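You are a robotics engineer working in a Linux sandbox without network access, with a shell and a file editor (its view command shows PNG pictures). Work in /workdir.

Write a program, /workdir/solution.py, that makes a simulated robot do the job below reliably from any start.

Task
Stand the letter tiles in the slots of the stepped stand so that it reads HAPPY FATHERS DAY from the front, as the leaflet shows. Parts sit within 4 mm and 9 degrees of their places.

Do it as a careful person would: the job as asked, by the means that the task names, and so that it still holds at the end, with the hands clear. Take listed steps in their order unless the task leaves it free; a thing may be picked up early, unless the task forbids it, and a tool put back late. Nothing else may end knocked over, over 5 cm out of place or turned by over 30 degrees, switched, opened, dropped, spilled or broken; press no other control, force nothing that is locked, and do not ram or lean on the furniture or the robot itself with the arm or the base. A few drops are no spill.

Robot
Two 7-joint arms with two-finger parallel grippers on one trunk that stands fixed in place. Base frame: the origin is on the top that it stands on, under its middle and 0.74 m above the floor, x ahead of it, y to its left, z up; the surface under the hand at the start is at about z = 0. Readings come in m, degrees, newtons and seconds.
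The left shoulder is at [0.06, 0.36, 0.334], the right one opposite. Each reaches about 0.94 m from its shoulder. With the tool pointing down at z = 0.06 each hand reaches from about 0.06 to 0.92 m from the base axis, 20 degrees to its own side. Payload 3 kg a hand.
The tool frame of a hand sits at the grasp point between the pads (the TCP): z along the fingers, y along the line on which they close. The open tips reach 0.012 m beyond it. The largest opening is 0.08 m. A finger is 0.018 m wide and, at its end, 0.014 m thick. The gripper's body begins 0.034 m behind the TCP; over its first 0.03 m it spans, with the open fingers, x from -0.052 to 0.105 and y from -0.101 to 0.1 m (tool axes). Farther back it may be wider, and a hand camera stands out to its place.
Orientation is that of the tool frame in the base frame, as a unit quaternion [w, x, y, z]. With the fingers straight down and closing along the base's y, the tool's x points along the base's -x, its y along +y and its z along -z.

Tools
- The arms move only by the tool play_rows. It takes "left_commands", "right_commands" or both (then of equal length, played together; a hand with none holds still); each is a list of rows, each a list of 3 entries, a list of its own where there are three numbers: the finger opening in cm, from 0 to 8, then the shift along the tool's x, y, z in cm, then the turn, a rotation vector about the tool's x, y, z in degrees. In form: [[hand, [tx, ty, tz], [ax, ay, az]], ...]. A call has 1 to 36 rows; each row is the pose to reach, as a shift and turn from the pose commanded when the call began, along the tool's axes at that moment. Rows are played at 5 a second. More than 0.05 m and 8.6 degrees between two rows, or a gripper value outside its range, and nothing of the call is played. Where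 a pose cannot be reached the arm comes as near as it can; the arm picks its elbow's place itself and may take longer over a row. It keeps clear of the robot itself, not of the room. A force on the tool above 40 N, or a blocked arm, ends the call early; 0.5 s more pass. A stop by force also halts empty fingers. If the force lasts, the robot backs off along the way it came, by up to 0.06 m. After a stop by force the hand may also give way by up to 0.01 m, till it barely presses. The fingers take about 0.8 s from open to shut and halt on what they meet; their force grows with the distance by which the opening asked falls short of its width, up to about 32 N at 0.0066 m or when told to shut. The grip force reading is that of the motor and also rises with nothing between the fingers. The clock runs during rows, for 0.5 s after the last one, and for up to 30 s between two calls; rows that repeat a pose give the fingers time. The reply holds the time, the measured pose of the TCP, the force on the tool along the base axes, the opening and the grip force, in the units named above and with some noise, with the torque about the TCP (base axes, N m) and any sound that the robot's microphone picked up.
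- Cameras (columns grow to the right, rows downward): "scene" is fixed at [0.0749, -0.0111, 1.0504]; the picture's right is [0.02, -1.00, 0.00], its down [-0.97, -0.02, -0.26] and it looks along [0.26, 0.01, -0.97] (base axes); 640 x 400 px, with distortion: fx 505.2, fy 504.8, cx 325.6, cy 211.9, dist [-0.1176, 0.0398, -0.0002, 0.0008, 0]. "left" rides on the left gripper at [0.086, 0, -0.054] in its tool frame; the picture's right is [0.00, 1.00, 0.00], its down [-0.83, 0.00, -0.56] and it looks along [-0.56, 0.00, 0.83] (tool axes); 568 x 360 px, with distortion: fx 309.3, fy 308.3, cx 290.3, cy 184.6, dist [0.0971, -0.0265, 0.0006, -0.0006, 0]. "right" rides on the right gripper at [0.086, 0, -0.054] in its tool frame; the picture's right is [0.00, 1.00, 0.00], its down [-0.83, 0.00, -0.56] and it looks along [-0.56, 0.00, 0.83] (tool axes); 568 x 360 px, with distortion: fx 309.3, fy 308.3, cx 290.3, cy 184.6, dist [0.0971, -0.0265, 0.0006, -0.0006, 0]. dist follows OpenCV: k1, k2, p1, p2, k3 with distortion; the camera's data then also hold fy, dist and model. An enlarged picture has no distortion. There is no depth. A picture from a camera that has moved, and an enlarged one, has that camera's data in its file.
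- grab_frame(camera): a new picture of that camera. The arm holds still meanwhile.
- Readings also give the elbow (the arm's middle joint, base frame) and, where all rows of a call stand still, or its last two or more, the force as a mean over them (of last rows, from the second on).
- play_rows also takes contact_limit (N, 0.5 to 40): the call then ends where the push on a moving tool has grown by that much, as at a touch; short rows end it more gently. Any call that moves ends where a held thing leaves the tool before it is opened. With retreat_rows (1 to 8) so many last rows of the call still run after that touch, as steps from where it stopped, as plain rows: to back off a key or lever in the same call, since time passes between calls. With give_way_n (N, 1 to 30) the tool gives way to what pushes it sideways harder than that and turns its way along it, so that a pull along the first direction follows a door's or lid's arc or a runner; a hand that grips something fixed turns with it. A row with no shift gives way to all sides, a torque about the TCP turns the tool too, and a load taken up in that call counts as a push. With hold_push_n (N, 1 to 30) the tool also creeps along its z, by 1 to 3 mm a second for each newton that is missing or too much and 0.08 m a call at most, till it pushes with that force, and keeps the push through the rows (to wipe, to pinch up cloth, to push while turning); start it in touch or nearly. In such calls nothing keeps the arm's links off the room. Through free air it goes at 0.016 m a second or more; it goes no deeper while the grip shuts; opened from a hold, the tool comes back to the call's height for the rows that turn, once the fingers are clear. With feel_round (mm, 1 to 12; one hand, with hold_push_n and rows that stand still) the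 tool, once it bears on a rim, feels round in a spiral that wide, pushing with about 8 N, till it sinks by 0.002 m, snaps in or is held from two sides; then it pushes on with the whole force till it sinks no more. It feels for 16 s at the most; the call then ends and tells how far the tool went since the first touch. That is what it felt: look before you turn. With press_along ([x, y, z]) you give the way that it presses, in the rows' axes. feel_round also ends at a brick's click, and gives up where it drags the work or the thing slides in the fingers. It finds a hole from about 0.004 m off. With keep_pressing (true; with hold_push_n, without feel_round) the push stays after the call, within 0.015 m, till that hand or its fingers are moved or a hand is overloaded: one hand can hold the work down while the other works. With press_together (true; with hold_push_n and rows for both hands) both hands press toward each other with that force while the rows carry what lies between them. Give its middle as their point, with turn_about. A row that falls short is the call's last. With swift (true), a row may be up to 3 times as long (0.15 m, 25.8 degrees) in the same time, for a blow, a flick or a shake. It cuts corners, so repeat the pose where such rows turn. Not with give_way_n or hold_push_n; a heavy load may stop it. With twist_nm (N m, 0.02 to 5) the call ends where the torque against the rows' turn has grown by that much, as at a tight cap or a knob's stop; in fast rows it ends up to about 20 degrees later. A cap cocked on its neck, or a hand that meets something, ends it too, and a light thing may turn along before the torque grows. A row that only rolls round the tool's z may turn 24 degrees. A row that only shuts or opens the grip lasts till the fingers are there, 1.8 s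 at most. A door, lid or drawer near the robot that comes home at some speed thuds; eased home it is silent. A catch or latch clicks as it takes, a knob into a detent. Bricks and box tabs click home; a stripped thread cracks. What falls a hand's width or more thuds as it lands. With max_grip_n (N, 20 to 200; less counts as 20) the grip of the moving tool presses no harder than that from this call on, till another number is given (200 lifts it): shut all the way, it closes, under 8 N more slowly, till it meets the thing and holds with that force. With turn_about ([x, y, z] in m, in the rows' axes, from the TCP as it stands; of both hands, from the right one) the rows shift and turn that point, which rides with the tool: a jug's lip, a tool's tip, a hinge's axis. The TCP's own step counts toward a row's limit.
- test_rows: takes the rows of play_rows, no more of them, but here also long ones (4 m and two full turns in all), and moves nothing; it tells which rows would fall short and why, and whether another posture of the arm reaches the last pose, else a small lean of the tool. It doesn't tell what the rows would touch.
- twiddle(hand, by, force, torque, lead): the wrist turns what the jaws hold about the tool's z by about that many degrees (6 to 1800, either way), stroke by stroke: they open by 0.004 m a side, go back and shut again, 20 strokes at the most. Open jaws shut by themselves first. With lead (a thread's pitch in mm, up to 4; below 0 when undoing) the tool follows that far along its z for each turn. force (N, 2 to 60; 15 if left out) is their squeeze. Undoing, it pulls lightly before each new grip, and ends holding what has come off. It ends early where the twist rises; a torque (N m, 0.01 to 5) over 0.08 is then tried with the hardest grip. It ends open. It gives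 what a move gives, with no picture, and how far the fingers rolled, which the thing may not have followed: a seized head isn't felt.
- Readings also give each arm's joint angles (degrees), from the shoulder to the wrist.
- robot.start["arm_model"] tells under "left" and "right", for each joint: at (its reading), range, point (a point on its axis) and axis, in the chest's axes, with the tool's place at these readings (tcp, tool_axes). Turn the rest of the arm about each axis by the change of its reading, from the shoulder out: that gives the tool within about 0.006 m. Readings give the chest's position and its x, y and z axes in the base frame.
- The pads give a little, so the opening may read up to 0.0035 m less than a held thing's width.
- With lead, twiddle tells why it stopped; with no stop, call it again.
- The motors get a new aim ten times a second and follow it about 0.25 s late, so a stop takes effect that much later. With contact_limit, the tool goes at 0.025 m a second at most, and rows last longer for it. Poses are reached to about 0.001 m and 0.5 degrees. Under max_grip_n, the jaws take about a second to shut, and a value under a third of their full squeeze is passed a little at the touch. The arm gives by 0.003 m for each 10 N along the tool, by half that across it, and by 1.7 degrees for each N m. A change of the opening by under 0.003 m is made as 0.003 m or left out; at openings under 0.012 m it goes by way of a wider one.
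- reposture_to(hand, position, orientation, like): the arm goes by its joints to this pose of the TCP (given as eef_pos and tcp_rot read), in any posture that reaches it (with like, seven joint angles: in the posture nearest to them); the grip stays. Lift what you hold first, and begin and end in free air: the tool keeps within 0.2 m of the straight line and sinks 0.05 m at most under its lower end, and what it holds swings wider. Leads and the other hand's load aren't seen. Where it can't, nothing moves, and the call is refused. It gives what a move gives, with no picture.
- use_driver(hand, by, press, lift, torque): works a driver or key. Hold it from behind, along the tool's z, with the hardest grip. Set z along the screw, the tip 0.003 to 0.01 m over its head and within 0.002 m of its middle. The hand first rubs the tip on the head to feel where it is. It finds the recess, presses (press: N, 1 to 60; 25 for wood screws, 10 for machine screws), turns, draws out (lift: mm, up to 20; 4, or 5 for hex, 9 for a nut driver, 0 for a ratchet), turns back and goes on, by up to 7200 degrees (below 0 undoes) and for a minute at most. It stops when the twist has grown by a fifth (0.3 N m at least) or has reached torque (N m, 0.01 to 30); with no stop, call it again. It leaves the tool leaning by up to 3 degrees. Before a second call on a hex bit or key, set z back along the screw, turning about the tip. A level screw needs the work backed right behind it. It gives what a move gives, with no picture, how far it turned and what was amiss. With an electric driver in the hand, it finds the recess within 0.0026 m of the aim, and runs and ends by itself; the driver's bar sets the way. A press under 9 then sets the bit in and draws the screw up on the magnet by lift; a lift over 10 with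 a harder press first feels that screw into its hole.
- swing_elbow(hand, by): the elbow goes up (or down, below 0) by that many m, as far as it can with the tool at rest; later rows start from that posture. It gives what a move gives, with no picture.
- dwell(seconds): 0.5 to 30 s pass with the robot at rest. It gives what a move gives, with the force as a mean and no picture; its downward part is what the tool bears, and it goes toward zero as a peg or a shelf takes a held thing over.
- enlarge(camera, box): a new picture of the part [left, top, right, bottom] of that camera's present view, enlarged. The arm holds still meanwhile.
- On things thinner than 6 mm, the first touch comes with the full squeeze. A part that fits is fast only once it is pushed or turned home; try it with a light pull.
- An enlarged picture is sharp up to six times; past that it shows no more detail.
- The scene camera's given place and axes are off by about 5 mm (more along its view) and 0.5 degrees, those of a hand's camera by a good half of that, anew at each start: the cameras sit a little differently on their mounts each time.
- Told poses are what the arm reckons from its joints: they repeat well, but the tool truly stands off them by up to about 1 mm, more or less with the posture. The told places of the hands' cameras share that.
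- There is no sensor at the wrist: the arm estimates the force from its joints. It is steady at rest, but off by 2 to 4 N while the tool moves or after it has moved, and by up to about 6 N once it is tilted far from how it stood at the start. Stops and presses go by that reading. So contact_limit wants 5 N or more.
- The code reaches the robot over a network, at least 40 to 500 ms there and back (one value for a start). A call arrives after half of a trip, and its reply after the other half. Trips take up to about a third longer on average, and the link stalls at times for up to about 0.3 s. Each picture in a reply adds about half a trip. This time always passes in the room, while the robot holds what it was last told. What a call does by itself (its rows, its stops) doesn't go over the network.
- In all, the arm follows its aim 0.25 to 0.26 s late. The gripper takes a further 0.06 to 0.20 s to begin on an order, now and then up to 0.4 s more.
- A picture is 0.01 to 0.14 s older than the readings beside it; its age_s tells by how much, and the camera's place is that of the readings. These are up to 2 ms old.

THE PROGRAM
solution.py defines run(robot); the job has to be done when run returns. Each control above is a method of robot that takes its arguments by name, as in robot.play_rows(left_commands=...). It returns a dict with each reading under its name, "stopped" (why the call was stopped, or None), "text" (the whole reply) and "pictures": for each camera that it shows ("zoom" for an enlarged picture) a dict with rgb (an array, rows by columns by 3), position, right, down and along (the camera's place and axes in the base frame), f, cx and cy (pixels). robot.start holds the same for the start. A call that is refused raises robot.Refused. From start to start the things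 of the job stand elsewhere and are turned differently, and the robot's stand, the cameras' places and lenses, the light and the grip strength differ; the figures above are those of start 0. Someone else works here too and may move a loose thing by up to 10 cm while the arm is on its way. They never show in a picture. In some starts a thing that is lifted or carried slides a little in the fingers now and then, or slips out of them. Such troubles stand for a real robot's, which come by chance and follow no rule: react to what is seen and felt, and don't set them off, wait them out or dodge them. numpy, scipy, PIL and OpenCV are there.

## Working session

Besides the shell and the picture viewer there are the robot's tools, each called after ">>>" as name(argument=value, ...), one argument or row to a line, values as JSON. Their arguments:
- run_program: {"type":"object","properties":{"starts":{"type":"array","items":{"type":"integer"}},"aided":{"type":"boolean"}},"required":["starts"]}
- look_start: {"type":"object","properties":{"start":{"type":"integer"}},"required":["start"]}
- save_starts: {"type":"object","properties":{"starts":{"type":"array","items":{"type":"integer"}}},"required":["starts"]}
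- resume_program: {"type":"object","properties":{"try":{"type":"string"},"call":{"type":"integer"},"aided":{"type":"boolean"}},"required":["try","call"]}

Start 0 reads:
clock: 0.0
left_eef_pos: [0.4799, 0.195, 0.3129]
left_tcp_rot: [0.0, 0.0, 1.0, 0.0]
left_contact_force: [0.0, 0.0, 0.0]
left_torque: [0.0, 0.0, 0.0]
left_grip_width: 0.0801
left_grip_force: 0.0
left_joint angles: [-6.3, -17.1, 26.6, 138.2, 9.0, 57.5, 14.4]
left_elbow: [0.0421, 0.3209, 0.6579]
right_eef_pos: [0.5436, -0.2429, 0.3588]
right_tcp_rot: [0.001, 0.0, 1.0, 0.0]
right_contact_force: [0.0, 0.0, 0.0]
right_torque: [0.0, 0.0, 0.0]
right_grip_width: 0.0801
right_grip_force: 0.0
right_joint angles: [8.8, -9.8, 4.6, 125.7, 0.9, 64.0, 12.9]
right_elbow: [0.086, -0.349, 0.659]
chest position: [-0.0001, 0.0, 0.334]
chest axes: [[1.0, 0.0, 0.0], [0.0, 1.0, 0.0], [0.0, 0.0, 1.0]]
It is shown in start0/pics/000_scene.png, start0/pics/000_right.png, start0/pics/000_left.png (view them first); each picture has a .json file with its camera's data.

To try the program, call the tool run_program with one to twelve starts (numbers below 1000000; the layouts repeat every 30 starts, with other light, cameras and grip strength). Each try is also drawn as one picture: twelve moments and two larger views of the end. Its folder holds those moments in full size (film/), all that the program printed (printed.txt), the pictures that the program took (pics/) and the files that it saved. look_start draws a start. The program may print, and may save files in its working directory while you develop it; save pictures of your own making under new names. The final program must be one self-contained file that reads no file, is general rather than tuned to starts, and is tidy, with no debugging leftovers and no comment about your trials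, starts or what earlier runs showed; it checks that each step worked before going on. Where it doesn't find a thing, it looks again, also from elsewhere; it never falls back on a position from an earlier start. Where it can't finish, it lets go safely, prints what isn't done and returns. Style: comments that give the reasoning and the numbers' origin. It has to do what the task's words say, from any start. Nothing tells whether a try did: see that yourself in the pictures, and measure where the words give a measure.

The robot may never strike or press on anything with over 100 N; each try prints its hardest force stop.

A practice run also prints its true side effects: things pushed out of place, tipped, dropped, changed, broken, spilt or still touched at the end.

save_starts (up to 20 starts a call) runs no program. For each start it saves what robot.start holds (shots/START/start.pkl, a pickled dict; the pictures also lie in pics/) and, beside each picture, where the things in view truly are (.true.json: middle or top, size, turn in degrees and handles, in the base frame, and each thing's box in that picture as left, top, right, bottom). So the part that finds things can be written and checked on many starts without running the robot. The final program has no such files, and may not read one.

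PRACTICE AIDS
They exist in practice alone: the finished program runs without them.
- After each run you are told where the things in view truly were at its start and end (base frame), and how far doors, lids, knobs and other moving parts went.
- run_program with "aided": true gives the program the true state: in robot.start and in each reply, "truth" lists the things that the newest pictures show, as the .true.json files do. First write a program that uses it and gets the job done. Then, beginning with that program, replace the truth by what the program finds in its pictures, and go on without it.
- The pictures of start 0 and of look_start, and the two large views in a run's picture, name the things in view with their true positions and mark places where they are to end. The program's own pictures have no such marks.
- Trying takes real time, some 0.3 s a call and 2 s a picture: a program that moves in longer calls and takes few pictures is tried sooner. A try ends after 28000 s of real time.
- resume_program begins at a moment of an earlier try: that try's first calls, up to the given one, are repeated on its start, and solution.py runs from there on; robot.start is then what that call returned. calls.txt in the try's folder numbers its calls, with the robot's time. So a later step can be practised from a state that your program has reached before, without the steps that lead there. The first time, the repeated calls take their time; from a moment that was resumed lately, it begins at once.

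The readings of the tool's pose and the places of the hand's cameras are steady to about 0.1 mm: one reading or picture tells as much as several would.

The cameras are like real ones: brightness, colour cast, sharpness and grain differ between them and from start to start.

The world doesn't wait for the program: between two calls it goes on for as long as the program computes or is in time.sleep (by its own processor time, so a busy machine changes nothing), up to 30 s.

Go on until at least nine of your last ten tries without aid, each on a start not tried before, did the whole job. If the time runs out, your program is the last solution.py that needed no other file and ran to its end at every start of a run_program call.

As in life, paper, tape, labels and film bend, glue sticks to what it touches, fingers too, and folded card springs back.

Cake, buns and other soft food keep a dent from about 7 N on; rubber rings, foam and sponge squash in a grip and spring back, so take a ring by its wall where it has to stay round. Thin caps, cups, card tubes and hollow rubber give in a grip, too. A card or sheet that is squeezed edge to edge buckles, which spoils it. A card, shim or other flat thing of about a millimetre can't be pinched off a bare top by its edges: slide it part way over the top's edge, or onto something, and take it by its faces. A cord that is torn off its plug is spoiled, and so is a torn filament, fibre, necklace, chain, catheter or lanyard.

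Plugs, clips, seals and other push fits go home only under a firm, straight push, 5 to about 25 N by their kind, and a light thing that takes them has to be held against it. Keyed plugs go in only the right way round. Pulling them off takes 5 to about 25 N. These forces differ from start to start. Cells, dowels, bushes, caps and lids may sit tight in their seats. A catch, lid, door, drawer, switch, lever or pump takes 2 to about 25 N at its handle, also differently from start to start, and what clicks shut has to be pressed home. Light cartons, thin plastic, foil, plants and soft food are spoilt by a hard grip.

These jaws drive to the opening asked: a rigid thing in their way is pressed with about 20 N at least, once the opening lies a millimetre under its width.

```bash
cd /workdir; ls -laR . | head -50; cat start0/pics/*.json; nproc; free -g; python3 -c "import cv2, scipy, numpy, PIL; print(cv2.__version__, scipy.__version__, numpy.__version__, PIL.__version__)"; python3 --version
```

```text
.:
total 16
drwxr-xr-x  4 agent agent 4096 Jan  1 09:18 .
drwxr-xr-x 22 root  root  4096 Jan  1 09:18 ..
drwxr-xr-x  2 agent agent 4096 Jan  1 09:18 pics
drwxr-xr-x  3 agent agent 4096 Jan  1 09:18 start0

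./pics:
total 8
drwxr-xr-x 2 agent agent 4096 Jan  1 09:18 .
drwxr-xr-x 4 agent agent 4096 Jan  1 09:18 ..

./start0:
total 12
drwxr-xr-x 3 agent agent 4096 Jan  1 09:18 .
drwxr-xr-x 4 agent agent 4096 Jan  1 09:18 ..
drwxr-xr-x 2 agent agent 4096 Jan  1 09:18 pics

./start0/pics:
total 844
drwxr-xr-x 2 agent agent   4096 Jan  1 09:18 .
drwxr-xr-x 3 agent agent   4096 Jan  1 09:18 ..
-rw-r--r-- 1 agent agent    274 Jan  1  1970 000_left.json
-rw-r--r-- 1 agent agent 221307 Jan  1  1970 000_left.png
-rw-r--r-- 1 agent agent    275 Jan  1  1970 000_right.json
-rw-r--r-- 1 agent agent 234274 Jan  1  1970 000_right.png
-rw-r--r-- 1 agent agent    278 Jan  1  1970 000_scene.json
-rw-r--r-- 1 agent agent 378014 Jan  1  1970 000_scene.png
{"position": [0.3942, 0.1949, 0.3668], "right": [0.0008, 1.0, 0.0011], "down": [0.8266, -0.0013, 0.5628], "along": [0.5628, 0.0005, -0.8266], "f": 309.3, "cx": 290.3, "cy": 184.6, "fy": 308.3, "dist": [0.0971, -0.0265, 0.0006, -0.0006, 0], "model": "radial", "age_s": 0.124}{"position": [0.4574, -0.2431, 0.4131], "right": [0.0004, 1.0, 0.0012], "down": [0.8258, -0.0011, 0.5641], "along": [0.5641, 0.0008, -0.8258], "f": 309.3, "cx": 290.3, "cy": 184.6, "fy": 308.3, "dist": [0.0971, -0.0265, 0.0006, -0.0006, 0], "model": "radial", "age_s": 0.105}{"position": [0.0749, -0.0111, 1.0504], "right": [0.0237, -0.9997, 0.0], "down": [-0.9663, -0.0229, -0.2563], "along": [0.2562, 0.0061, -0.9666], "f": 505.2, "cx": 325.6, "cy": 211.9, "fy": 504.8, "dist": [-0.1176, 0.0398, -0.0002, 0.0008, 0], "model": "radial", "age_s": 0.106}2
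               total        used        free      shared  buff/cache   available
Mem:               3           0           3           0           0           3
Swap:              0           0           0
4.12.0 1.16.1 2.3.5 12.3.0
Python 3.13.15
```

View /workdir/start0/pics/000_scene.png

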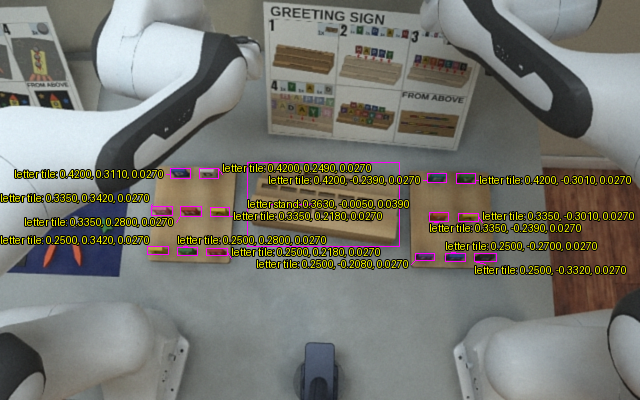

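View /workdir/start0/pics/000_right.png

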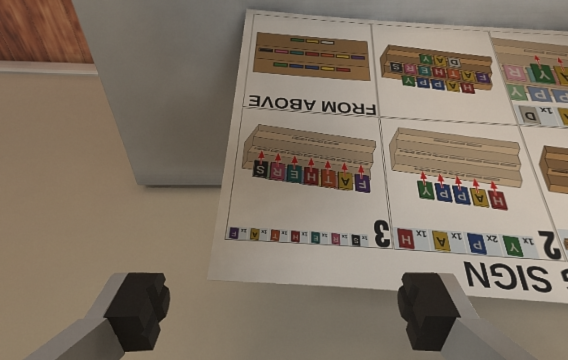

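View /workdir/start0/pics/000_left.png

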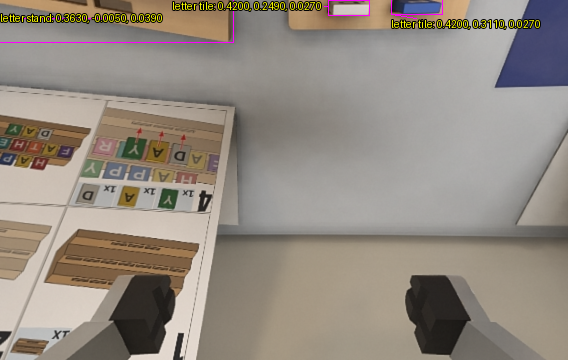

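>>> save_starts(
  starts=[0,1,2,3,4,5,6,7,8,9,10,11,12,13,14,15,16,17,18,19],
)

```text
shots/0: start.pkl, pics/000_scene.true.json, pics/000_right.true.json, pics/000_left.true.json
shots/1: start.pkl, pics/000_scene.true.json, pics/000_right.true.json, pics/000_left.true.json
shots/2: start.pkl, pics/000_scene.true.json, pics/000_right.true.json, pics/000_left.true.json
shots/3: start.pkl, pics/000_scene.true.json, pics/000_right.true.json, pics/000_left.true.json
shots/4: start.pkl, pics/000_scene.true.json, pics/000_right.true.json, pics/000_left.true.json
shots/5: start.pkl, pics/000_scene.true.json, pics/000_right.true.json, pics/000_left.true.json
shots/6: start.pkl, pics/000_scene.true.json, pics/000_right.true.json, pics/000_left.true.json
shots/7: start.pkl, pics/000_scene.true.json, pics/000_right.true.json, pics/000_left.true.json
shots/8: start.pkl, pics/000_scene.true.json, pics/000_right.true.json, pics/000_left.true.json
shots/9: start.pkl, pics/000_scene.true.json, pics/000_right.true.json, pics/000_left.true.json
shots/10: start.pkl, pics/000_scene.true.json, pics/000_right.true.json, pics/000_left.true.json
shots/11: start.pkl, pics/000_scene.true.json, pics/000_right.true.json, pics/000_left.true.json
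shots/12: start.pkl, pics/000_scene.true.json, pics/000_right.true.json, pics/000_left.true.json
shots/13: start.pkl, pics/000_scene.true.json, pics/000_right.true.json, pics/000_left.true.json
shots/14: start.pkl, pics/000_scene.true.json, pics/000_right.true.json, pics/000_left.true.json
shots/15: start.pkl, pics/000_scene.true.json, pics/000_right.true.json, pics/000_left.true.json
shots/16: start.pkl, pics/000_scene.true.json, pics/000_right.true.json, pics/000_left.true.json
shots/17: start.pkl, pics/000_scene.true.json, pics/000_right.true.json, pics/000_left.true.json
shots/18: start.pkl, pics/000_scene.true.json, pics/000_right.true.json, pics/000_left.true.json
shots/19: start.pkl, pics/000_scene.true.json, pics/000_right.true.json, pics/000_left.true.json
```

>>> look_start(
  start=1,
)

```text
clock: 0.0
left_eef_pos: [0.6321, 0.1263, 0.3228]
left_tcp_rot: [0.0, 0.0, 1.0, 0.0]
left_contact_force: [0.0, 0.0, 0.0]
left_torque: [0.0, 0.0, 0.0]
left_grip_width: 0.08
left_grip_force: 0.1
left_joint angles: [19.0, 12.6, 3.6, 103.5, -0.8, 64.0, 22.8]
left_elbow: [0.1991, 0.3072, 0.6251]
right_eef_pos: [0.5164, -0.3125, 0.3282]
right_tcp_rot: [0.0, 0.0, 1.0, 0.0]
right_contact_force: [0.0, 0.0, 0.0]
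right_torque: [0.0, 0.0, 0.0]
right_grip_width: 0.08
right_grip_force: 0.1
right_joint angles: [1.2, -14.9, 4.5, 135.6, 1.4, 59.2, 4.9]
right_elbow: [0.058, -0.353, 0.661]
chest position: [-0.0, -0.0, 0.334]
chest axes: [[1.0, 0.0004, 0.0], [-0.0004, 1.0, 0.0], [0.0, 0.0, 1.0]]
pictures: runs/002_start1/pics/000_scene.png, runs/002_start1/pics/000_right.png, runs/002_start1/pics/000_left.png
```

```bash
cd /workdir; ls shots/0 shots/0/pics; python3 -m json.tool shots/0/pics/000_scene.true.json | tr -d ' \n' | cut -c1-6000; echo; python3 -c "
import pickle
s=pickle.load(open('shots/0/start.pkl','rb'))
for k,v in s.items():
    if k!='pictures': print(k, v)
for k,v in s['pictures'].items(): print(k, {a:(b if a!='rgb' else b.shape) for a,b in v.items()})
"
```

```text
shots/0:
pics
start.pkl

shots/0/pics:
000_left.json
000_left.png
000_left.true.json
000_right.json
000_right.png
000_right.true.json
000_scene.json
000_scene.png
000_scene.true.json
{"time_s":0.0,"things":[{"name":"letterstand","centre":[0.363,-0.005,0.039],"size":[0.294,0.138,0.078],"yaw":83.0,"tilt":0,"foot_top_z":[0.0,0.078],"box":[247,162,399,246]},{"name":"lettertile","centre":[0.25,0.218,0.027],"size":[0.032,0.008,0.044],"yaw":-90.0,"tilt":0,"foot_top_z":[0.005,0.049],"box":[206,248,227,255]},{"name":"lettertile","centre":[0.335,-0.301,0.027],"size":[0.032,0.008,0.044],"yaw":-90.0,"tilt":0,"foot_top_z":[0.005,0.049],"box":[458,213,478,221]},{"name":"lettertile","centre":[0.42,0.311,0.027],"size":[0.032,0.008,0.044],"yaw":-90.0,"tilt":0,"foot_top_z":[0.005,0.049],"box":[170,168,190,178]},{"name":"lettertile","centre":[0.25,-0.27,0.027],"size":[0.032,0.008,0.044],"yaw":-90.0,"tilt":0,"foot_top_z":[0.005,0.049],"box":[445,253,465,261]},{"name":"lettertile","centre":[0.25,0.28,0.027],"size":[0.032,0.008,0.044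],"yaw":-90.0,"tilt":0,"foot_top_z":[0.005,0.049],"box":[177,247,197,255]},{"name":"lettertile","centre":[0.25,-0.208,0.027],"size":[0.032,0.008,0.044],"yaw":-90.0,"tilt":0,"foot_top_z":[0.005,0.049],"box":[415,253,434,260]},{"name":"lettertile","centre":[0.335,0.218,0.027],"size":[0.032,0.008,0.044],"yaw":-90.0,"tilt":0,"foot_top_z":[0.005,0.049],"box":[210,207,229,216]},{"name":"lettertile","centre":[0.335,-0.239,0.027],"size":[0.032,0.008,0.044],"yaw":-90.0,"tilt":0,"foot_top_z":[0.005,0.049],"box":[429,212,448,221]},{"name":"lettertile","centre":[0.335,0.28,0.027],"size":[0.032,0.008,0.044],"yaw":-90.0,"tilt":0,"foot_top_z":[0.005,0.049],"box":[180,206,201,216]},{"name":"lettertile","centre":[0.42,-0.239,0.027],"size":[0.032,0.008,0.044],"yaw":-90.0,"tilt":0,"foot_top_z":[0.005,0.049],"box":[427,173,446,182]},{"name":"lettertile","centre":[0.335,0.342,0.027],"size":[0.032,0.008,0.044],"yaw":-90.0,"tilt":0,"foot_top_z":[0.005,0.049],"box":[151,206,172,215]},{"name":"lettertile","centre":[0.25,-0.332,0.027],"size":[0.032,0.008,0.044],"yaw":-90.0,"tilt":0,"foot_top_z":[0.005,0.049],"box":[474,253,496,261]},{"name":"lettertile","centre":[0.42,0.249,0.027],"size":[0.032,0.008,0.044],"yaw":-90.0,"tilt":0,"foot_top_z":[0.005,0.049],"box":[199,168,218,178]},{"name":"lettertile","centre":[0.25,0.342,0.027],"size":[0.032,0.008,0.044],"yaw":-90.0,"tilt":0,"foot_top_z":[0.005,0.049],"box":[147,246,168,254]},{"name":"lettertile","centre":[0.42,-0.301,0.027],"size":[0.032,0.008,0.044],"yaw":-90.0,"tilt":0,"foot_top_z":[0.005,0.049],"box":[456,173,475,183]}]}

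stopped None
text clock: 0.0
left_eef_pos: [0.4799, 0.195, 0.3129]
left_tcp_rot: [0.0, 0.0, 1.0, 0.0]
left_contact_force: [0.0, 0.0, 0.0]
left_torque: [0.0, 0.0, 0.0]
left_grip_width: 0.0801
left_grip_force: 0.0
left_joint angles: [-6.3, -17.1, 26.6, 138.2, 9.0, 57.5, 14.4]
left_elbow: [0.0421, 0.3209, 0.6579]
right_eef_pos: [0.5436, -0.2429, 0.3588]
right_tcp_rot: [0.001, 0.0, 1.0, 0.0]
right_contact_force: [0.0, 0.0, 0.0]
right_torque: [0.0, 0.0, 0.0]
right_grip_width: 0.0801
right_grip_force: 0.0
right_joint angles: [8.8, -9.8, 4.6, 125.7, 0.9, 64.0, 12.9]
right_elbow: [0.086, -0.349, 0.659]
chest position: [-0.0001, 0.0, 0.334]
chest axes: [[1.0, 0.0, 0.0], [0.0, 1.0, 0.0], [0.0, 0.0, 1.0]]
clock 0.0
left_eef_pos [0.4799, 0.195, 0.3129]
left_tcp_rot [0.0, 0.0, 1.0, 0.0]
left_contact_force [0.0, 0.0, 0.0]
left_torque [0.0, 0.0, 0.0]
left_grip_width 0.0801
left_grip_force 0.0
left_joint angles [-6.3, -17.1, 26.6, 138.2, 9.0, 57.5, 14.4]
left_elbow [0.0421, 0.3209, 0.6579]
right_eef_pos [0.5436, -0.2429, 0.3588]
right_tcp_rot [0.001, 0.0, 1.0, 0.0]
right_contact_force [0.0, 0.0, 0.0]
right_torque [0.0, 0.0, 0.0]
right_grip_width 0.0801
right_grip_force 0.0
right_joint angles [8.8, -9.8, 4.6, 125.7, 0.9, 64.0, 12.9]
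right_elbow [0.086, -0.349, 0.659]
chest position [-0.0001, 0.0, 0.334]
chest axes [[1.0, 0.0, 0.0], [0.0, 1.0, 0.0], [0.0, 0.0, 1.0]]
arm_model {'left': {'at': [-6.34, -17.07, 26.61, 138.22, 8.97, 57.46, 14.41], 'range': [[-164.0, 164.0], [-99.0, 99.0], [-164.0, 164.0], [6.0, 174.0], [-164.0, 164.0], [-33.0, 179.0], [-209.0, 119.0]], 'point': [[0.06, 0.36, 0.0], [0.06, 0.36, 0.0], [-0.0322, 0.3497, 0.3021], [0.042, 0.3208, 0.3238], [0.3948, 0.217, 0.1859], [0.3948, 0.217, 0.1859], [0.48, 0.1951, 0.0789]], 'axis': [[0.0, 0.0, -1.0], [-0.1105, 0.9939, 0.0], [0.2917, 0.0324, -0.9559], [0.3268, 0.9359, 0.1315], [-0.8165, 0.2095, 0.538], [0.2486, 0.9686, 0.0], [0.0001, 0.0, 1.0]], 'slides': [False, False, False, False, False, False, False], 'tcp': [0.48, 0.1951, -0.0211], 'tool_axes': [[-1.0, -0.0004, 0.0001], [-0.0004, 1.0, 0.0], [-0.0001, 0.0, -1.0]]}, 'right': {'at': [8.78, -9.76, 4.62, 125.68, 0.86, 63.97, 12.93], 'range': [[-164.0, 164.0], [-99.0, 99.0], [-164.0, 164.0], [6.0, 174.0], [-164.0, 164.0], [-33.0, 179.0], [-209.0, 119.0]], 'point': [[0.06, -0.36, 0.0], [0.06, -0.36, 0.0], [0.007, -0.3682, 0.3115], [0.0861, -0.3492, 0.3254], [0.4575, -0.2626, 0.2316], [0.4575, -0.2626, 0.2316], [0.5435, -0.2428, 0.1247]], 'axis': [[0.0, 0.0, 1.0], [-0.1526, 0.9883, 0.0], [-0.1676, -0.0259, 0.9855], [-0.2305, 0.973, -0.0136], [0.8764, 0.2015, -0.4375], [-0.2241, 0.9746, -0.0001], [0.0015, 0.0002, -1.0]], 'slides': [False, False, False, False, False, False, False], 'tcp': [0.5436, -0.2428, 0.0247], 'tool_axes': [[-1.0, -0.0004, -0.0015], [-0.0004, 1.0, 0.0002], [0.0015, 0.0002, -1.0]]}}
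scene {'position': array([ 0.0749, -0.0111,  1.0504]), 'right': array([ 0.0237, -0.9997,  0.    ]), 'down': array([-0.9663, -0.0229, -0.2563]), 'along': array([ 0.2562,  0.0061, -0.9666]), 'f': 505.2, 'cx': 325.6, 'cy': 211.9, 'fy': 504.8, 'dist': array([-0.1176,  0.0398, -0.0002,  0.0008,  0.    ]), 'model': 'radial', 'age_s': 0.106, 'rgb': (400, 640, 3)}
right {'position': array([ 0.4574, -0.2431,  0.4131]), 'right': array([4.0e-04, 1.0e+00, 1.2e-03]), 'down': array([ 0.8258, -0.0011,  0.5641]), 'along': array([ 5.641e-01,  8.000e-04, -8.258e-01]), 'f': 309.3, 'cx': 290.3, 'cy': 184.6, 'fy': 308.3, 'dist': array([ 0.0971, -0.0265,  0.0006, -0.0006,  0.    ]), 'model': 'radial', 'age_s': 0.105, 'rgb': (360, 568, 3)}
left {'position': array([0.3942, 0.1949, 0.3668]), 'right': array([8.0e-04, 1.0e+00, 1.1e-03]), 'down': array([ 0.8266, -0.0013,  0.5628]), 'along': array([ 5.628e-01,  5.000e-04, -8.266e-01]), 'f': 309.3, 'cx': 290.3, 'cy': 184.6, 'fy': 308.3, 'dist': array([ 0.0971, -0.0265,  0.0006, -0.0006,  0.    ]), 'model': 'radial', 'age_s': 0.124, 'rgb': (360, 568, 3)}
```

View /workdir/runs/002_start1/pics/000_scene.png

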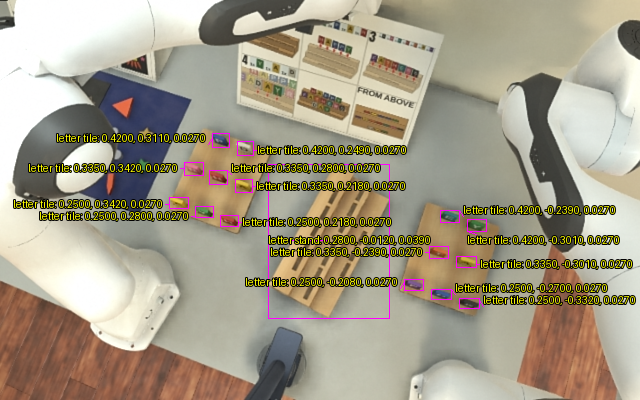

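>>> save_starts(
  starts=[20,21,22,23,24,25,26,27,28,29],
)

```text
shots/20: start.pkl, pics/000_scene.true.json, pics/000_right.true.json, pics/000_left.true.json
shots/21: start.pkl, pics/000_scene.true.json, pics/000_right.true.json, pics/000_left.true.json
shots/22: start.pkl, pics/000_scene.true.json, pics/000_right.true.json, pics/000_left.true.json
shots/23: start.pkl, pics/000_scene.true.json, pics/000_right.true.json, pics/000_left.true.json
shots/24: start.pkl, pics/000_scene.true.json, pics/000_right.true.json, pics/000_left.true.json
shots/25: start.pkl, pics/000_scene.true.json, pics/000_right.true.json, pics/000_left.true.json
shots/26: start.pkl, pics/000_scene.true.json, pics/000_right.true.json, pics/000_left.true.json
shots/27: start.pkl, pics/000_scene.true.json, pics/000_right.true.json, pics/000_left.true.json
shots/28: start.pkl, pics/000_scene.true.json, pics/000_right.true.json, pics/000_left.true.json
shots/29: start.pkl, pics/000_scene.true.json, pics/000_right.true.json, pics/000_left.true.json
```

```bash
cd /workdir; cat > tab.py <<'E'
import json,pickle,numpy as np,cv2
ims=[]
for i in range(30):
    t=json.load(open(f'shots/{i}/pics/000_scene.true.json'))
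    s=pickle.load(open(f'shots/{i}/start.pkl','rb'))
    st=[x for x in t['things'] if 'stand' in x['name']]
    ti=[x for x in t['things'] if 'tile' in x['name']]
    oth=[x['name'] for x in t['things'] if 'tile' not in x['name'] and 'stand' not in x['name']]
    c=np.array([x['centre'] for x in ti])
    print(i,[(x['centre'],x['size'],x['yaw']) for x in st],len(ti),c.min(0),c.max(0),set(x['yaw'] for x in ti),set(tuple(x['size']) for x in ti),oth, s['pictures']['scene']['position'], s['left_eef_pos'], s['right_eef_pos'])
    im=s['pictures']['scene']['rgb'][:,:,::-1].copy()
    cv2.putText(im,str(i),(5,30),0,1,(0,0,255),2)
    ims.append(im)
for k in range(0,30,6):
    cv2.imwrite(f'pics/m{k//6}.png',np.vstack([np.hstack(ims[k+j:k+j+2]) for j in (0,2,4)]))
E
python3 tab.py
```

```text
0 [([0.363, -0.005, 0.039], [0.294, 0.138, 0.078], 83.0)] 15 [ 0.25  -0.332  0.027] [0.42  0.342 0.027] {-90.0} {(0.032, 0.008, 0.044)} [] [ 0.0749 -0.0111  1.0504] [0.4799, 0.195, 0.3129] [0.5436, -0.2429, 0.3588]
1 [([0.28, -0.012, 0.039], [0.294, 0.138, 0.078], -8.0)] 15 [ 0.25  -0.332  0.027] [0.42  0.342 0.027] {-90.0} {(0.032, 0.008, 0.044)} [] [ 0.0898 -0.0725  1.0898] [0.6321, 0.1263, 0.3228] [0.5164, -0.3125, 0.3282]
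2 [([0.339, 0.02, 0.039], [0.294, 0.138, 0.078], 70.0)] 15 [ 0.25  -0.332  0.027] [0.42  0.342 0.027] {-90.0} {(0.032, 0.008, 0.044)} [] [ 0.0727 -0.0782  1.1023] [0.6445, 0.1791, 0.3482] [0.5819, -0.2469, 0.3229]
3 [([0.332, -0.095, 0.039], [0.294, 0.138, 0.078], 120.0)] 15 [ 0.25  -0.432  0.027] [0.42  0.242 0.027] {-90.0} {(0.032, 0.008, 0.044)} [] [ 0.0771 -0.0797  1.0676] [0.5574, 0.054, 0.3301] [0.5245, -0.436, 0.3347]
4 [([0.311, 0.06, 0.039], [0.294, 0.138, 0.078], -103.0)] 15 [ 0.25  -0.282  0.027] [0.42  0.392 0.027] {-90.0} {(0.032, 0.008, 0.044)} [] [-0.0965  0.005   0.8891] [0.5728, 0.2387, 0.3237] [0.5215, -0.1617, 0.3693]
5 [([0.304, -0.059, 0.039], [0.294, 0.138, 0.078], -17.0)] 15 [ 0.25  -0.382  0.027] [0.42  0.292 0.027] {-90.0} {(0.032, 0.008, 0.044)} [] [-0.0015  0.0358  1.0485] [0.5237, 0.1105, 0.3365] [0.4625, -0.3166, 0.3249]
6 [([0.305, -0.089, 0.039], [0.294, 0.138, 0.078], -77.0)] 15 [ 0.25  -0.432  0.027] [0.42  0.242 0.027] {-90.0} {(0.032, 0.008, 0.044)} [] [-0.0623  0.0473  1.0272] [0.5151, -0.0284, 0.263] [0.501, -0.4416, 0.2834]
7 [([0.273, -0.03, 0.039], [0.294, 0.138, 0.078], -161.0)] 15 [ 0.25  -0.332  0.027] [0.42  0.342 0.027] {-90.0} {(0.032, 0.008, 0.044)} [] [-0.1006  0.0089  0.8861] [0.5511, 0.1791, 0.3369] [0.5502, -0.2926, 0.3449]
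8 [([0.341, 0.032, 0.039], [0.294, 0.138, 0.078], -54.0)] 15 [ 0.25  -0.282  0.027] [0.42  0.392 0.027] {-90.0} {(0.032, 0.008, 0.044)} [] [0.0464 0.0277 1.0502] [0.4815, 0.2422, 0.3494] [0.5293, -0.2417, 0.3118]
9 [([0.305, 0.037, 0.039], [0.294, 0.138, 0.078], -159.0)] 15 [ 0.25  -0.332  0.027] [0.42  0.342 0.027] {-90.0} {(0.032, 0.008, 0.044)} [] [0.0876 0.0144 1.093 ] [0.645, 0.1595, 0.2747] [0.4871, -0.2734, 0.3284]
10 [([0.344, 0.009, 0.039], [0.294, 0.138, 0.078], -81.0)] 15 [ 0.25  -0.332  0.027] [0.42  0.342 0.027] {-90.0} {(0.032, 0.008, 0.044)} [] [0.0881 0.0837 1.0689] [0.6427, 0.2082, 0.3555] [0.5254, -0.3133, 0.3694]
11 [([0.27, 0.034, 0.039], [0.294, 0.138, 0.078], 18.0)] 15 [ 0.2   -0.282  0.027] [0.37  0.392 0.027] {-90.0} {(0.032, 0.008, 0.044)} [] [ 0.0042 -0.1993  1.0148] [0.5337, 0.3121, 0.3011] [0.4909, -0.2346, 0.3616]
12 [([0.367, 0.083, 0.039], [0.294, 0.138, 0.078], -177.0)] 15 [ 0.25  -0.332  0.027] [0.42  0.342 0.027] {-90.0} {(0.032, 0.008, 0.044)} [] [0.1242 0.024  1.0775] [0.4804, 0.2029, 0.3704] [0.4673, -0.2784, 0.3486]
13 [([0.336, 0.011, 0.039], [0.294, 0.138, 0.078], -98.0)] 15 [ 0.25  -0.332  0.027] [0.42  0.342 0.027] {-90.0} {(0.032, 0.008, 0.044)} [] [-0.0636 -0.0933  1.0591] [0.4811, 0.1876, 0.3293] [0.562, -0.3569, 0.3589]
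14 [([0.368, 0.005, 0.039], [0.294, 0.138, 0.078], -85.0)] 15 [ 0.25  -0.332  0.027] [0.42  0.342 0.027] {-90.0} {(0.032, 0.008, 0.044)} [] [0.0424 0.012  1.0147] [0.5255, 0.1343, 0.2966] [0.4818, -0.2167, 0.2972]
15 [([0.336, -0.001, 0.039], [0.294, 0.138, 0.078], 53.0)] 15 [ 0.25  -0.332  0.027] [0.42  0.342 0.027] {-90.0} {(0.032, 0.008, 0.044)} [] [0.0964 0.0293 1.0926] [0.6593, 0.1616, 0.3425] [0.4776, -0.2899, 0.3219]
16 [([0.309, -0.042, 0.039], [0.294, 0.138, 0.078], -140.0)] 15 [ 0.25  -0.382  0.027] [0.42  0.292 0.027] {-90.0} {(0.032, 0.008, 0.044)} [] [ 0.0957 -0.0866  1.0649] [0.5225, 0.1168, 0.3469] [0.48, -0.4086, 0.3036]
17 [([0.363, -0.046, 0.039], [0.294, 0.138, 0.078], 70.0)] 15 [ 0.25  -0.382  0.027] [0.42  0.292 0.027] {-90.0} {(0.032, 0.008, 0.044)} [] [-0.0573  0.059   1.0314] [0.5397, 0.0627, 0.3091] [0.536, -0.3518, 0.2803]
18 [([0.326, 0.014, 0.039], [0.294, 0.138, 0.078], -96.0)] 15 [ 0.25  -0.332  0.027] [0.42  0.342 0.027] {-90.0} {(0.032, 0.008, 0.044)} [] [3.0000e-04 1.0700e-02 1.0683e+00] [0.49, 0.1884, 0.3291] [0.5942, -0.354, 0.2695]
19 [([0.321, -0.006, 0.039], [0.294, 0.138, 0.078], -82.0)] 15 [ 0.25  -0.332  0.027] [0.42  0.342 0.027] {-90.0} {(0.032, 0.008, 0.044)} [] [0.0705 1.0533 0.8302] [0.6451, 0.1394, 0.3353] [0.5136, -0.3406, 0.2716]
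20 [([0.278, 0.043, 0.039], [0.294, 0.138, 0.078], -8.0)] 15 [ 0.25  -0.332  0.027] [0.42  0.342 0.027] {-90.0} {(0.032, 0.008, 0.044)} [] [0.1536 0.744  0.6885] [0.6487, 0.1973, 0.2647] [0.5794, -0.2874, 0.3137]
21 [([0.348, 0.069, 0.039], [0.294, 0.138, 0.078], 141.0)] 15 [ 0.25  -0.282  0.027] [0.42  0.392 0.027] {-90.0} {(0.032, 0.008, 0.044)} [] [0.0315 0.0368 1.07  ] [0.6219, 0.3118, 0.2974] [0.5597, -0.2388, 0.2974]
22 [([0.343, 0.039, 0.039], [0.294, 0.138, 0.078], 82.0)] 15 [ 0.2   -0.282  0.027] [0.37  0.392 0.027] {-90.0} {(0.032, 0.008, 0.044)} [] [-0.0225 -0.0324  1.0776] [0.4979, 0.2611, 0.2794] [0.6045, -0.2862, 0.2926]
23 [([0.241, 0.05, 0.039], [0.294, 0.138, 0.078], -104.0)] 15 [ 0.2   -0.282  0.027] [0.37  0.392 0.027] {-90.0} {(0.032, 0.008, 0.044)} [] [-0.1302 -0.0393  1.399 ] [0.5428, 0.2033, 0.3425] [0.4993, -0.2046, 0.3137]
24 [([0.378, 0.043, 0.039], [0.294, 0.138, 0.078], -88.0)] 15 [ 0.25  -0.282  0.027] [0.42  0.392 0.027] {-90.0} {(0.032, 0.008, 0.044)} [] [-0.0058  0.1007  1.0384] [0.5727, 0.2187, 0.325] [0.4935, -0.156, 0.3081]
25 [([0.274, -0.032, 0.039], [0.294, 0.138, 0.078], 172.0)] 15 [ 0.25  -0.382  0.027] [0.42  0.292 0.027] {-90.0} {(0.032, 0.008, 0.044)} [] [-0.0827 -0.0505  1.3913] [0.6678, 0.1156, 0.2844] [0.5129, -0.3815, 0.2954]
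26 [([0.369, 0.018, 0.039], [0.294, 0.138, 0.078], -83.0)] 15 [ 0.25  -0.332  0.027] [0.42  0.342 0.027] {-90.0} {(0.032, 0.008, 0.044)} [] [0.0331 0.0572 1.07  ] [0.4804, 0.2107, 0.3447] [0.5317, -0.3501, 0.3111]
27 [([0.305, 0.014, 0.039], [0.294, 0.138, 0.078], -74.0)] 15 [ 0.25  -0.332  0.027] [0.42  0.342 0.027] {-90.0} {(0.032, 0.008, 0.044)} [] [-0.0353 -0.0628  1.0423] [0.5884, 0.2112, 0.2978] [0.5401, -0.3581, 0.3131]
28 [([0.346, 0.0, 0.039], [0.294, 0.138, 0.078], -106.0)] 15 [ 0.25  -0.332  0.027] [0.42  0.342 0.027] {-90.0} {(0.032, 0.008, 0.044)} [] [8.0000e-04 7.9200e-02 1.0392e+00] [0.6203, 0.1785, 0.2992] [0.5839, -0.312, 0.2839]
29 [([0.342, -0.045, 0.039], [0.294, 0.138, 0.078], 16.0)] 15 [ 0.25  -0.382  0.027] [0.42  0.292 0.027] {-90.0} {(0.032, 0.008, 0.044)} [] [ 0.126  -0.7955  0.7071] [0.6243, 0.0442, 0.3535] [0.4805, -0.4183, 0.2778]
```

View /workdir/pics/m0.png

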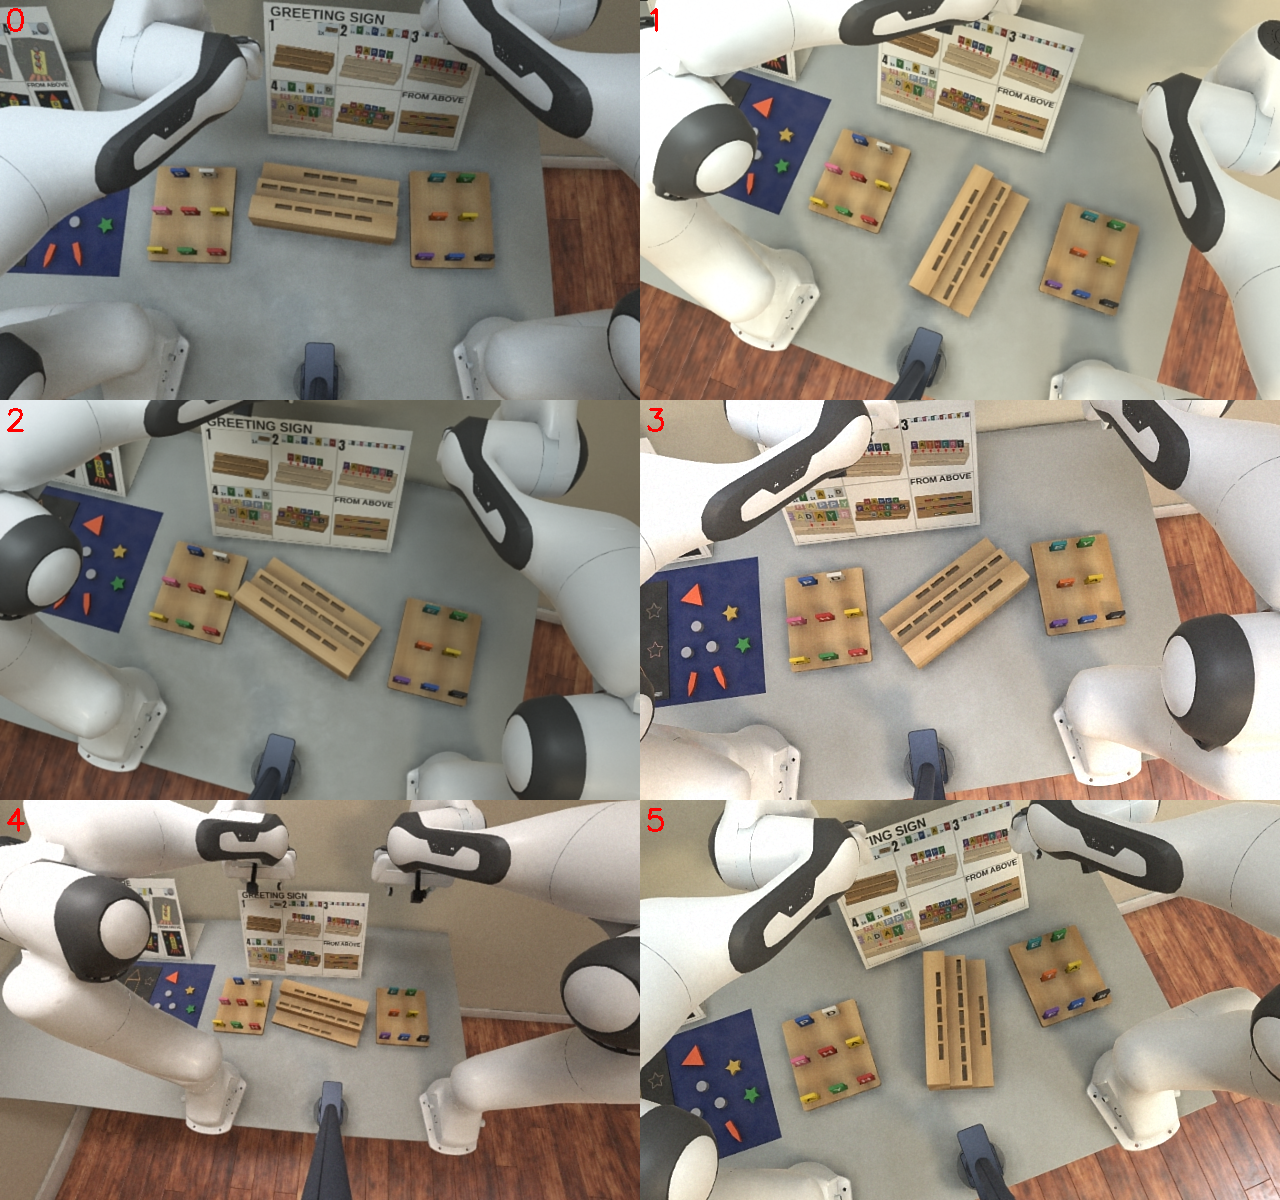

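View /workdir/pics/m3.png

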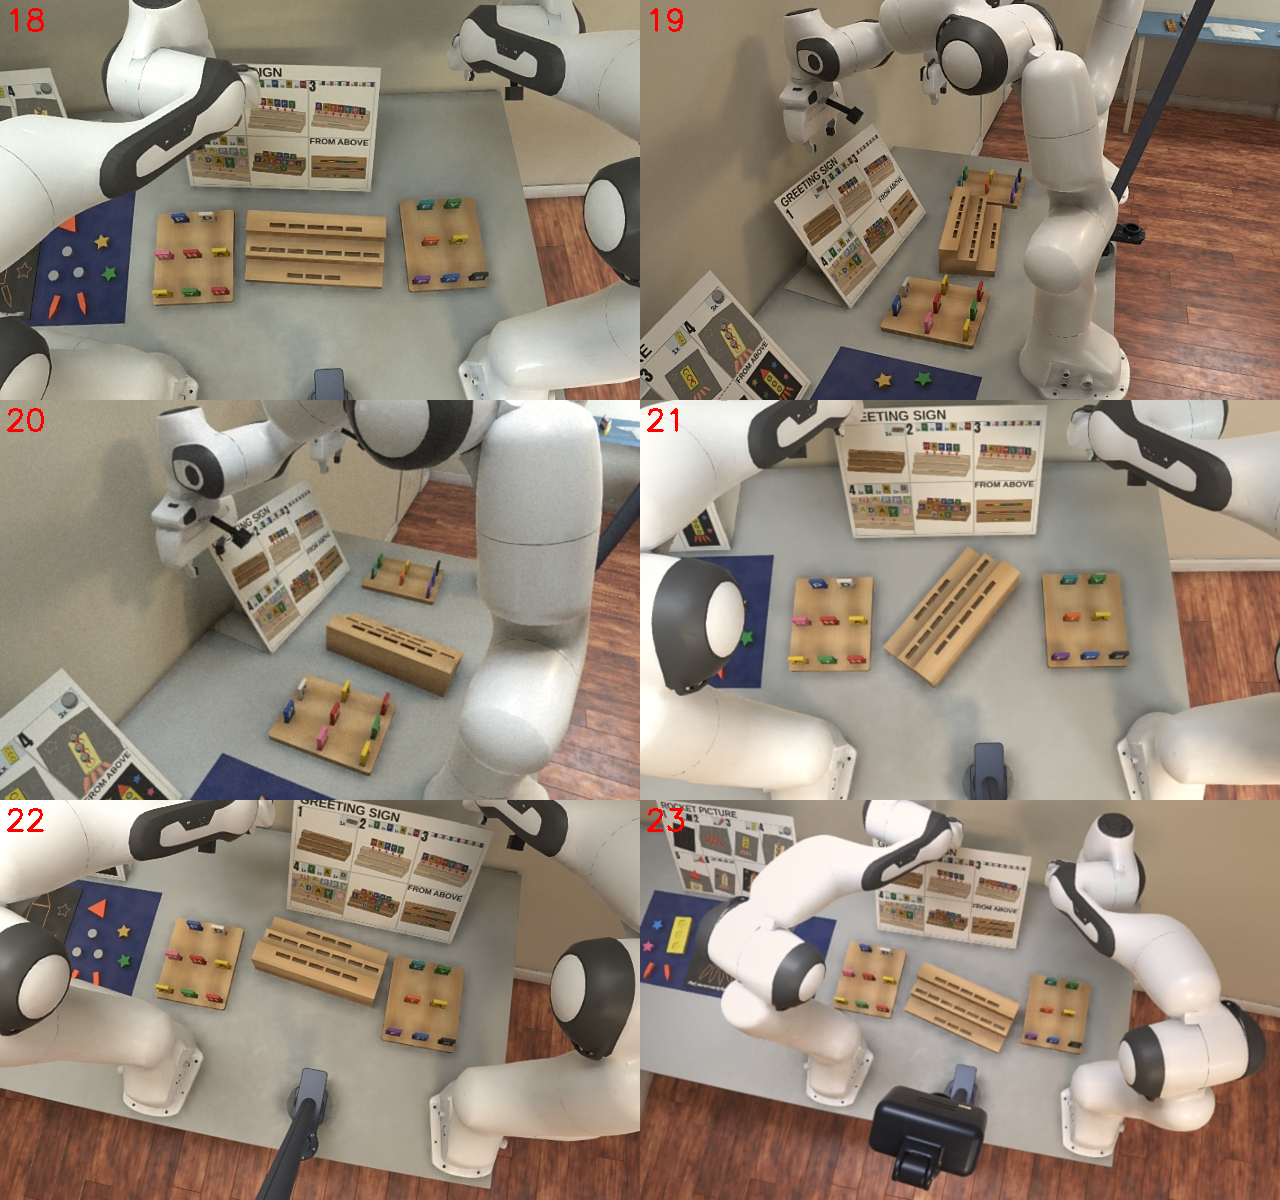

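View /workdir/pics/m4.png

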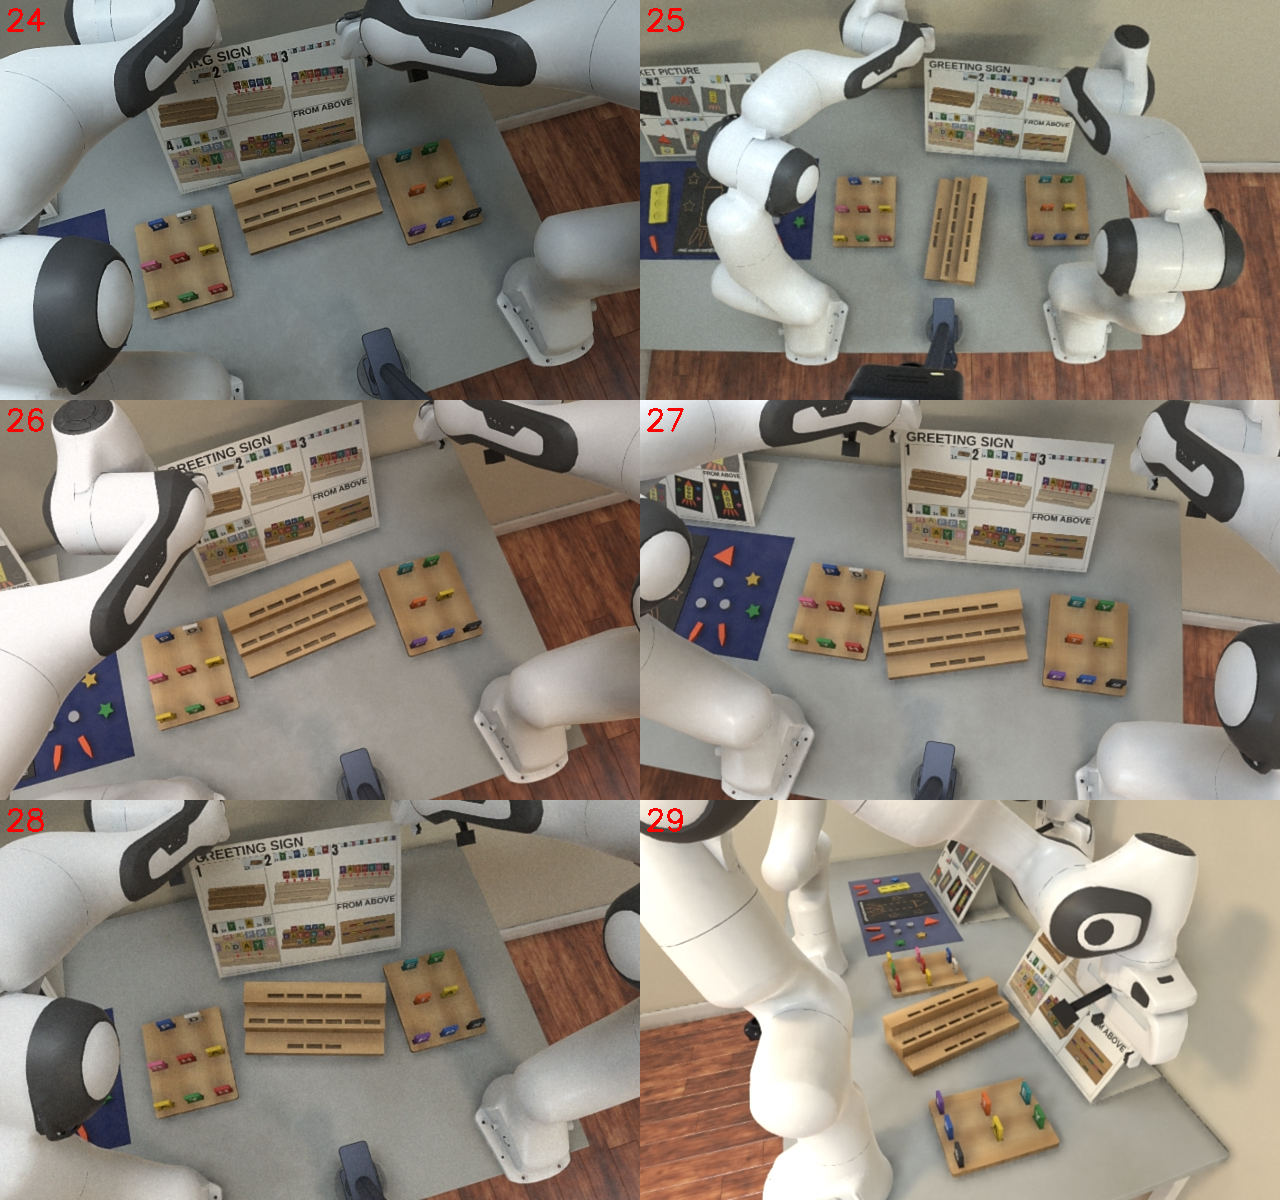

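```bash
cd /workdir; mkdir -p dev; cat > dev/base.py <<'E'
import numpy as np, cv2, pickle
from scipy.spatial.transform import Rotation as Rot

def down(yaw, tilt=0.0):
    R0=np.diag([-1.,1,-1])
    return Rot.from_euler('z',yaw,degrees=True).as_matrix()@R0@Rot.from_euler('y',tilt,degrees=True).as_matrix()

class A:
    def __init__(s,robot):
        s.r=robot; s.st=dict(robot.start); s.log=[]; s.g={'left':8,'right':8}
    def upd(s,rep):
        s.st.update(rep); s.rep=rep; return rep
    def pose(s,h):
        q=s.st[h+'_tcp_rot']
        return np.array(s.st[h+'_eef_pos']),Rot.from_quat([q[1],q[2],q[3],q[0]]).as_matrix()
    def rows(s,h,p,R,g,step=0.04,ang=8,hold=1):
        p0,R0=s.pose(h)
        d=R0.T@(np.array(p)-p0); rv=Rot.from_matrix(R0.T@R).as_rotvec(degrees=True)
        n=max(1,int(np.ceil(max(np.linalg.norm(d)/step,np.linalg.norm(rv)/ang))))
        rows=[[g,list(map(float,d*100*k/n)),list(map(float,rv*k/n))] for k in range(1,n+1)]
        return rows+[rows[-1]]*hold
    def move(s,h,p,R,g=None,step=0.04,hold=1,**kw):
        if g is not None: s.g[h]=g
        rows=s.rows(h,p,R,s.g[h],step,hold=hold)
        rep=s.upd(s.r.play_rows(**{h+'_commands':rows[:36]},**kw))
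        p1,R1=s.pose(h)
        print('move',h,np.round(p,4),'err mm',np.round((p1-p)*1000,2),np.round(Rot.from_matrix(R1@R.T).as_rotvec(degrees=True),2),rep['stopped'],'q',s.st[h+'_joint angles'],'F',s.st[h+'_contact_force'],'w',s.st[h+'_grip_width'],s.st[h+'_grip_force'],list(rep.get('pictures',{})),'t',rep['clock'])
        return rep
    def snap(s,cam,name,box=None):
        rep=s.r.grab_frame(camera=cam) if box is None else s.r.enlarge(camera=cam,box=box)
        s.upd(rep)
        pic=rep['pictures'][cam if box is None else 'zoom']
        d={k:v for k,v in s.st.items() if k not in('pictures','arm_model')}
        pickle.dump(dict(pic=pic,st=d),open(name+'.pkl','wb'))
        cv2.imwrite(name+'.png',pic['rgb'][:,:,::-1])
        return pic
E
cat dev/base.py > solution.py; cat >> solution.py <<'E'

def run(robot):
    a=A(robot)
    r=a.move('right',[0.46,-0.05,0.30],down(0,-15)); print(r['text'])
    a.snap('right','leaf')
    print(a.rep['text'])
    a.snap('right','leafz',[100,0,468,240]); print(a.rep['text']); print({k:v for k,v in a.rep['pictures']['zoom'].items() if k!='rgb'})
    a.move('right',[0.22,-0.27,0.14],down(0,-10))
    a.snap('right','rackR')
    a.move('right',[0.33,-0.27,0.16],down(0,0))
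    a.snap('right','rackR2')
    a.move('right',[0.33,-0.27,0.16],down(90,0))
    a.snap('right','rackR3')
    a.move('right',[0.40,-0.27,0.16],down(180,0))
    a.snap('right','rackR4')
    a.move('right',[0.36,-0.05,0.20],down(90,0))
    a.snap('right','stand1')
    a.move('right',[0.36,-0.17,0.12],down(90,-10))
    a.snap('right','stand2')
    a.move('right',[0.36,-0.05,0.2],down(90,0))
    a.move('right',[0.42,0.0,0.2],down(0,30))
    a.snap('right','stand3')
    a.move('right',[0.35,-0.35,0.3],down(0,0))
    a.move('left',[0.22,0.28,0.14],down(0,-10))
    a.snap('left','rackL')
    a.snap('scene','scenez',[262,0,482,155])
E
```

```text
(no output)
```

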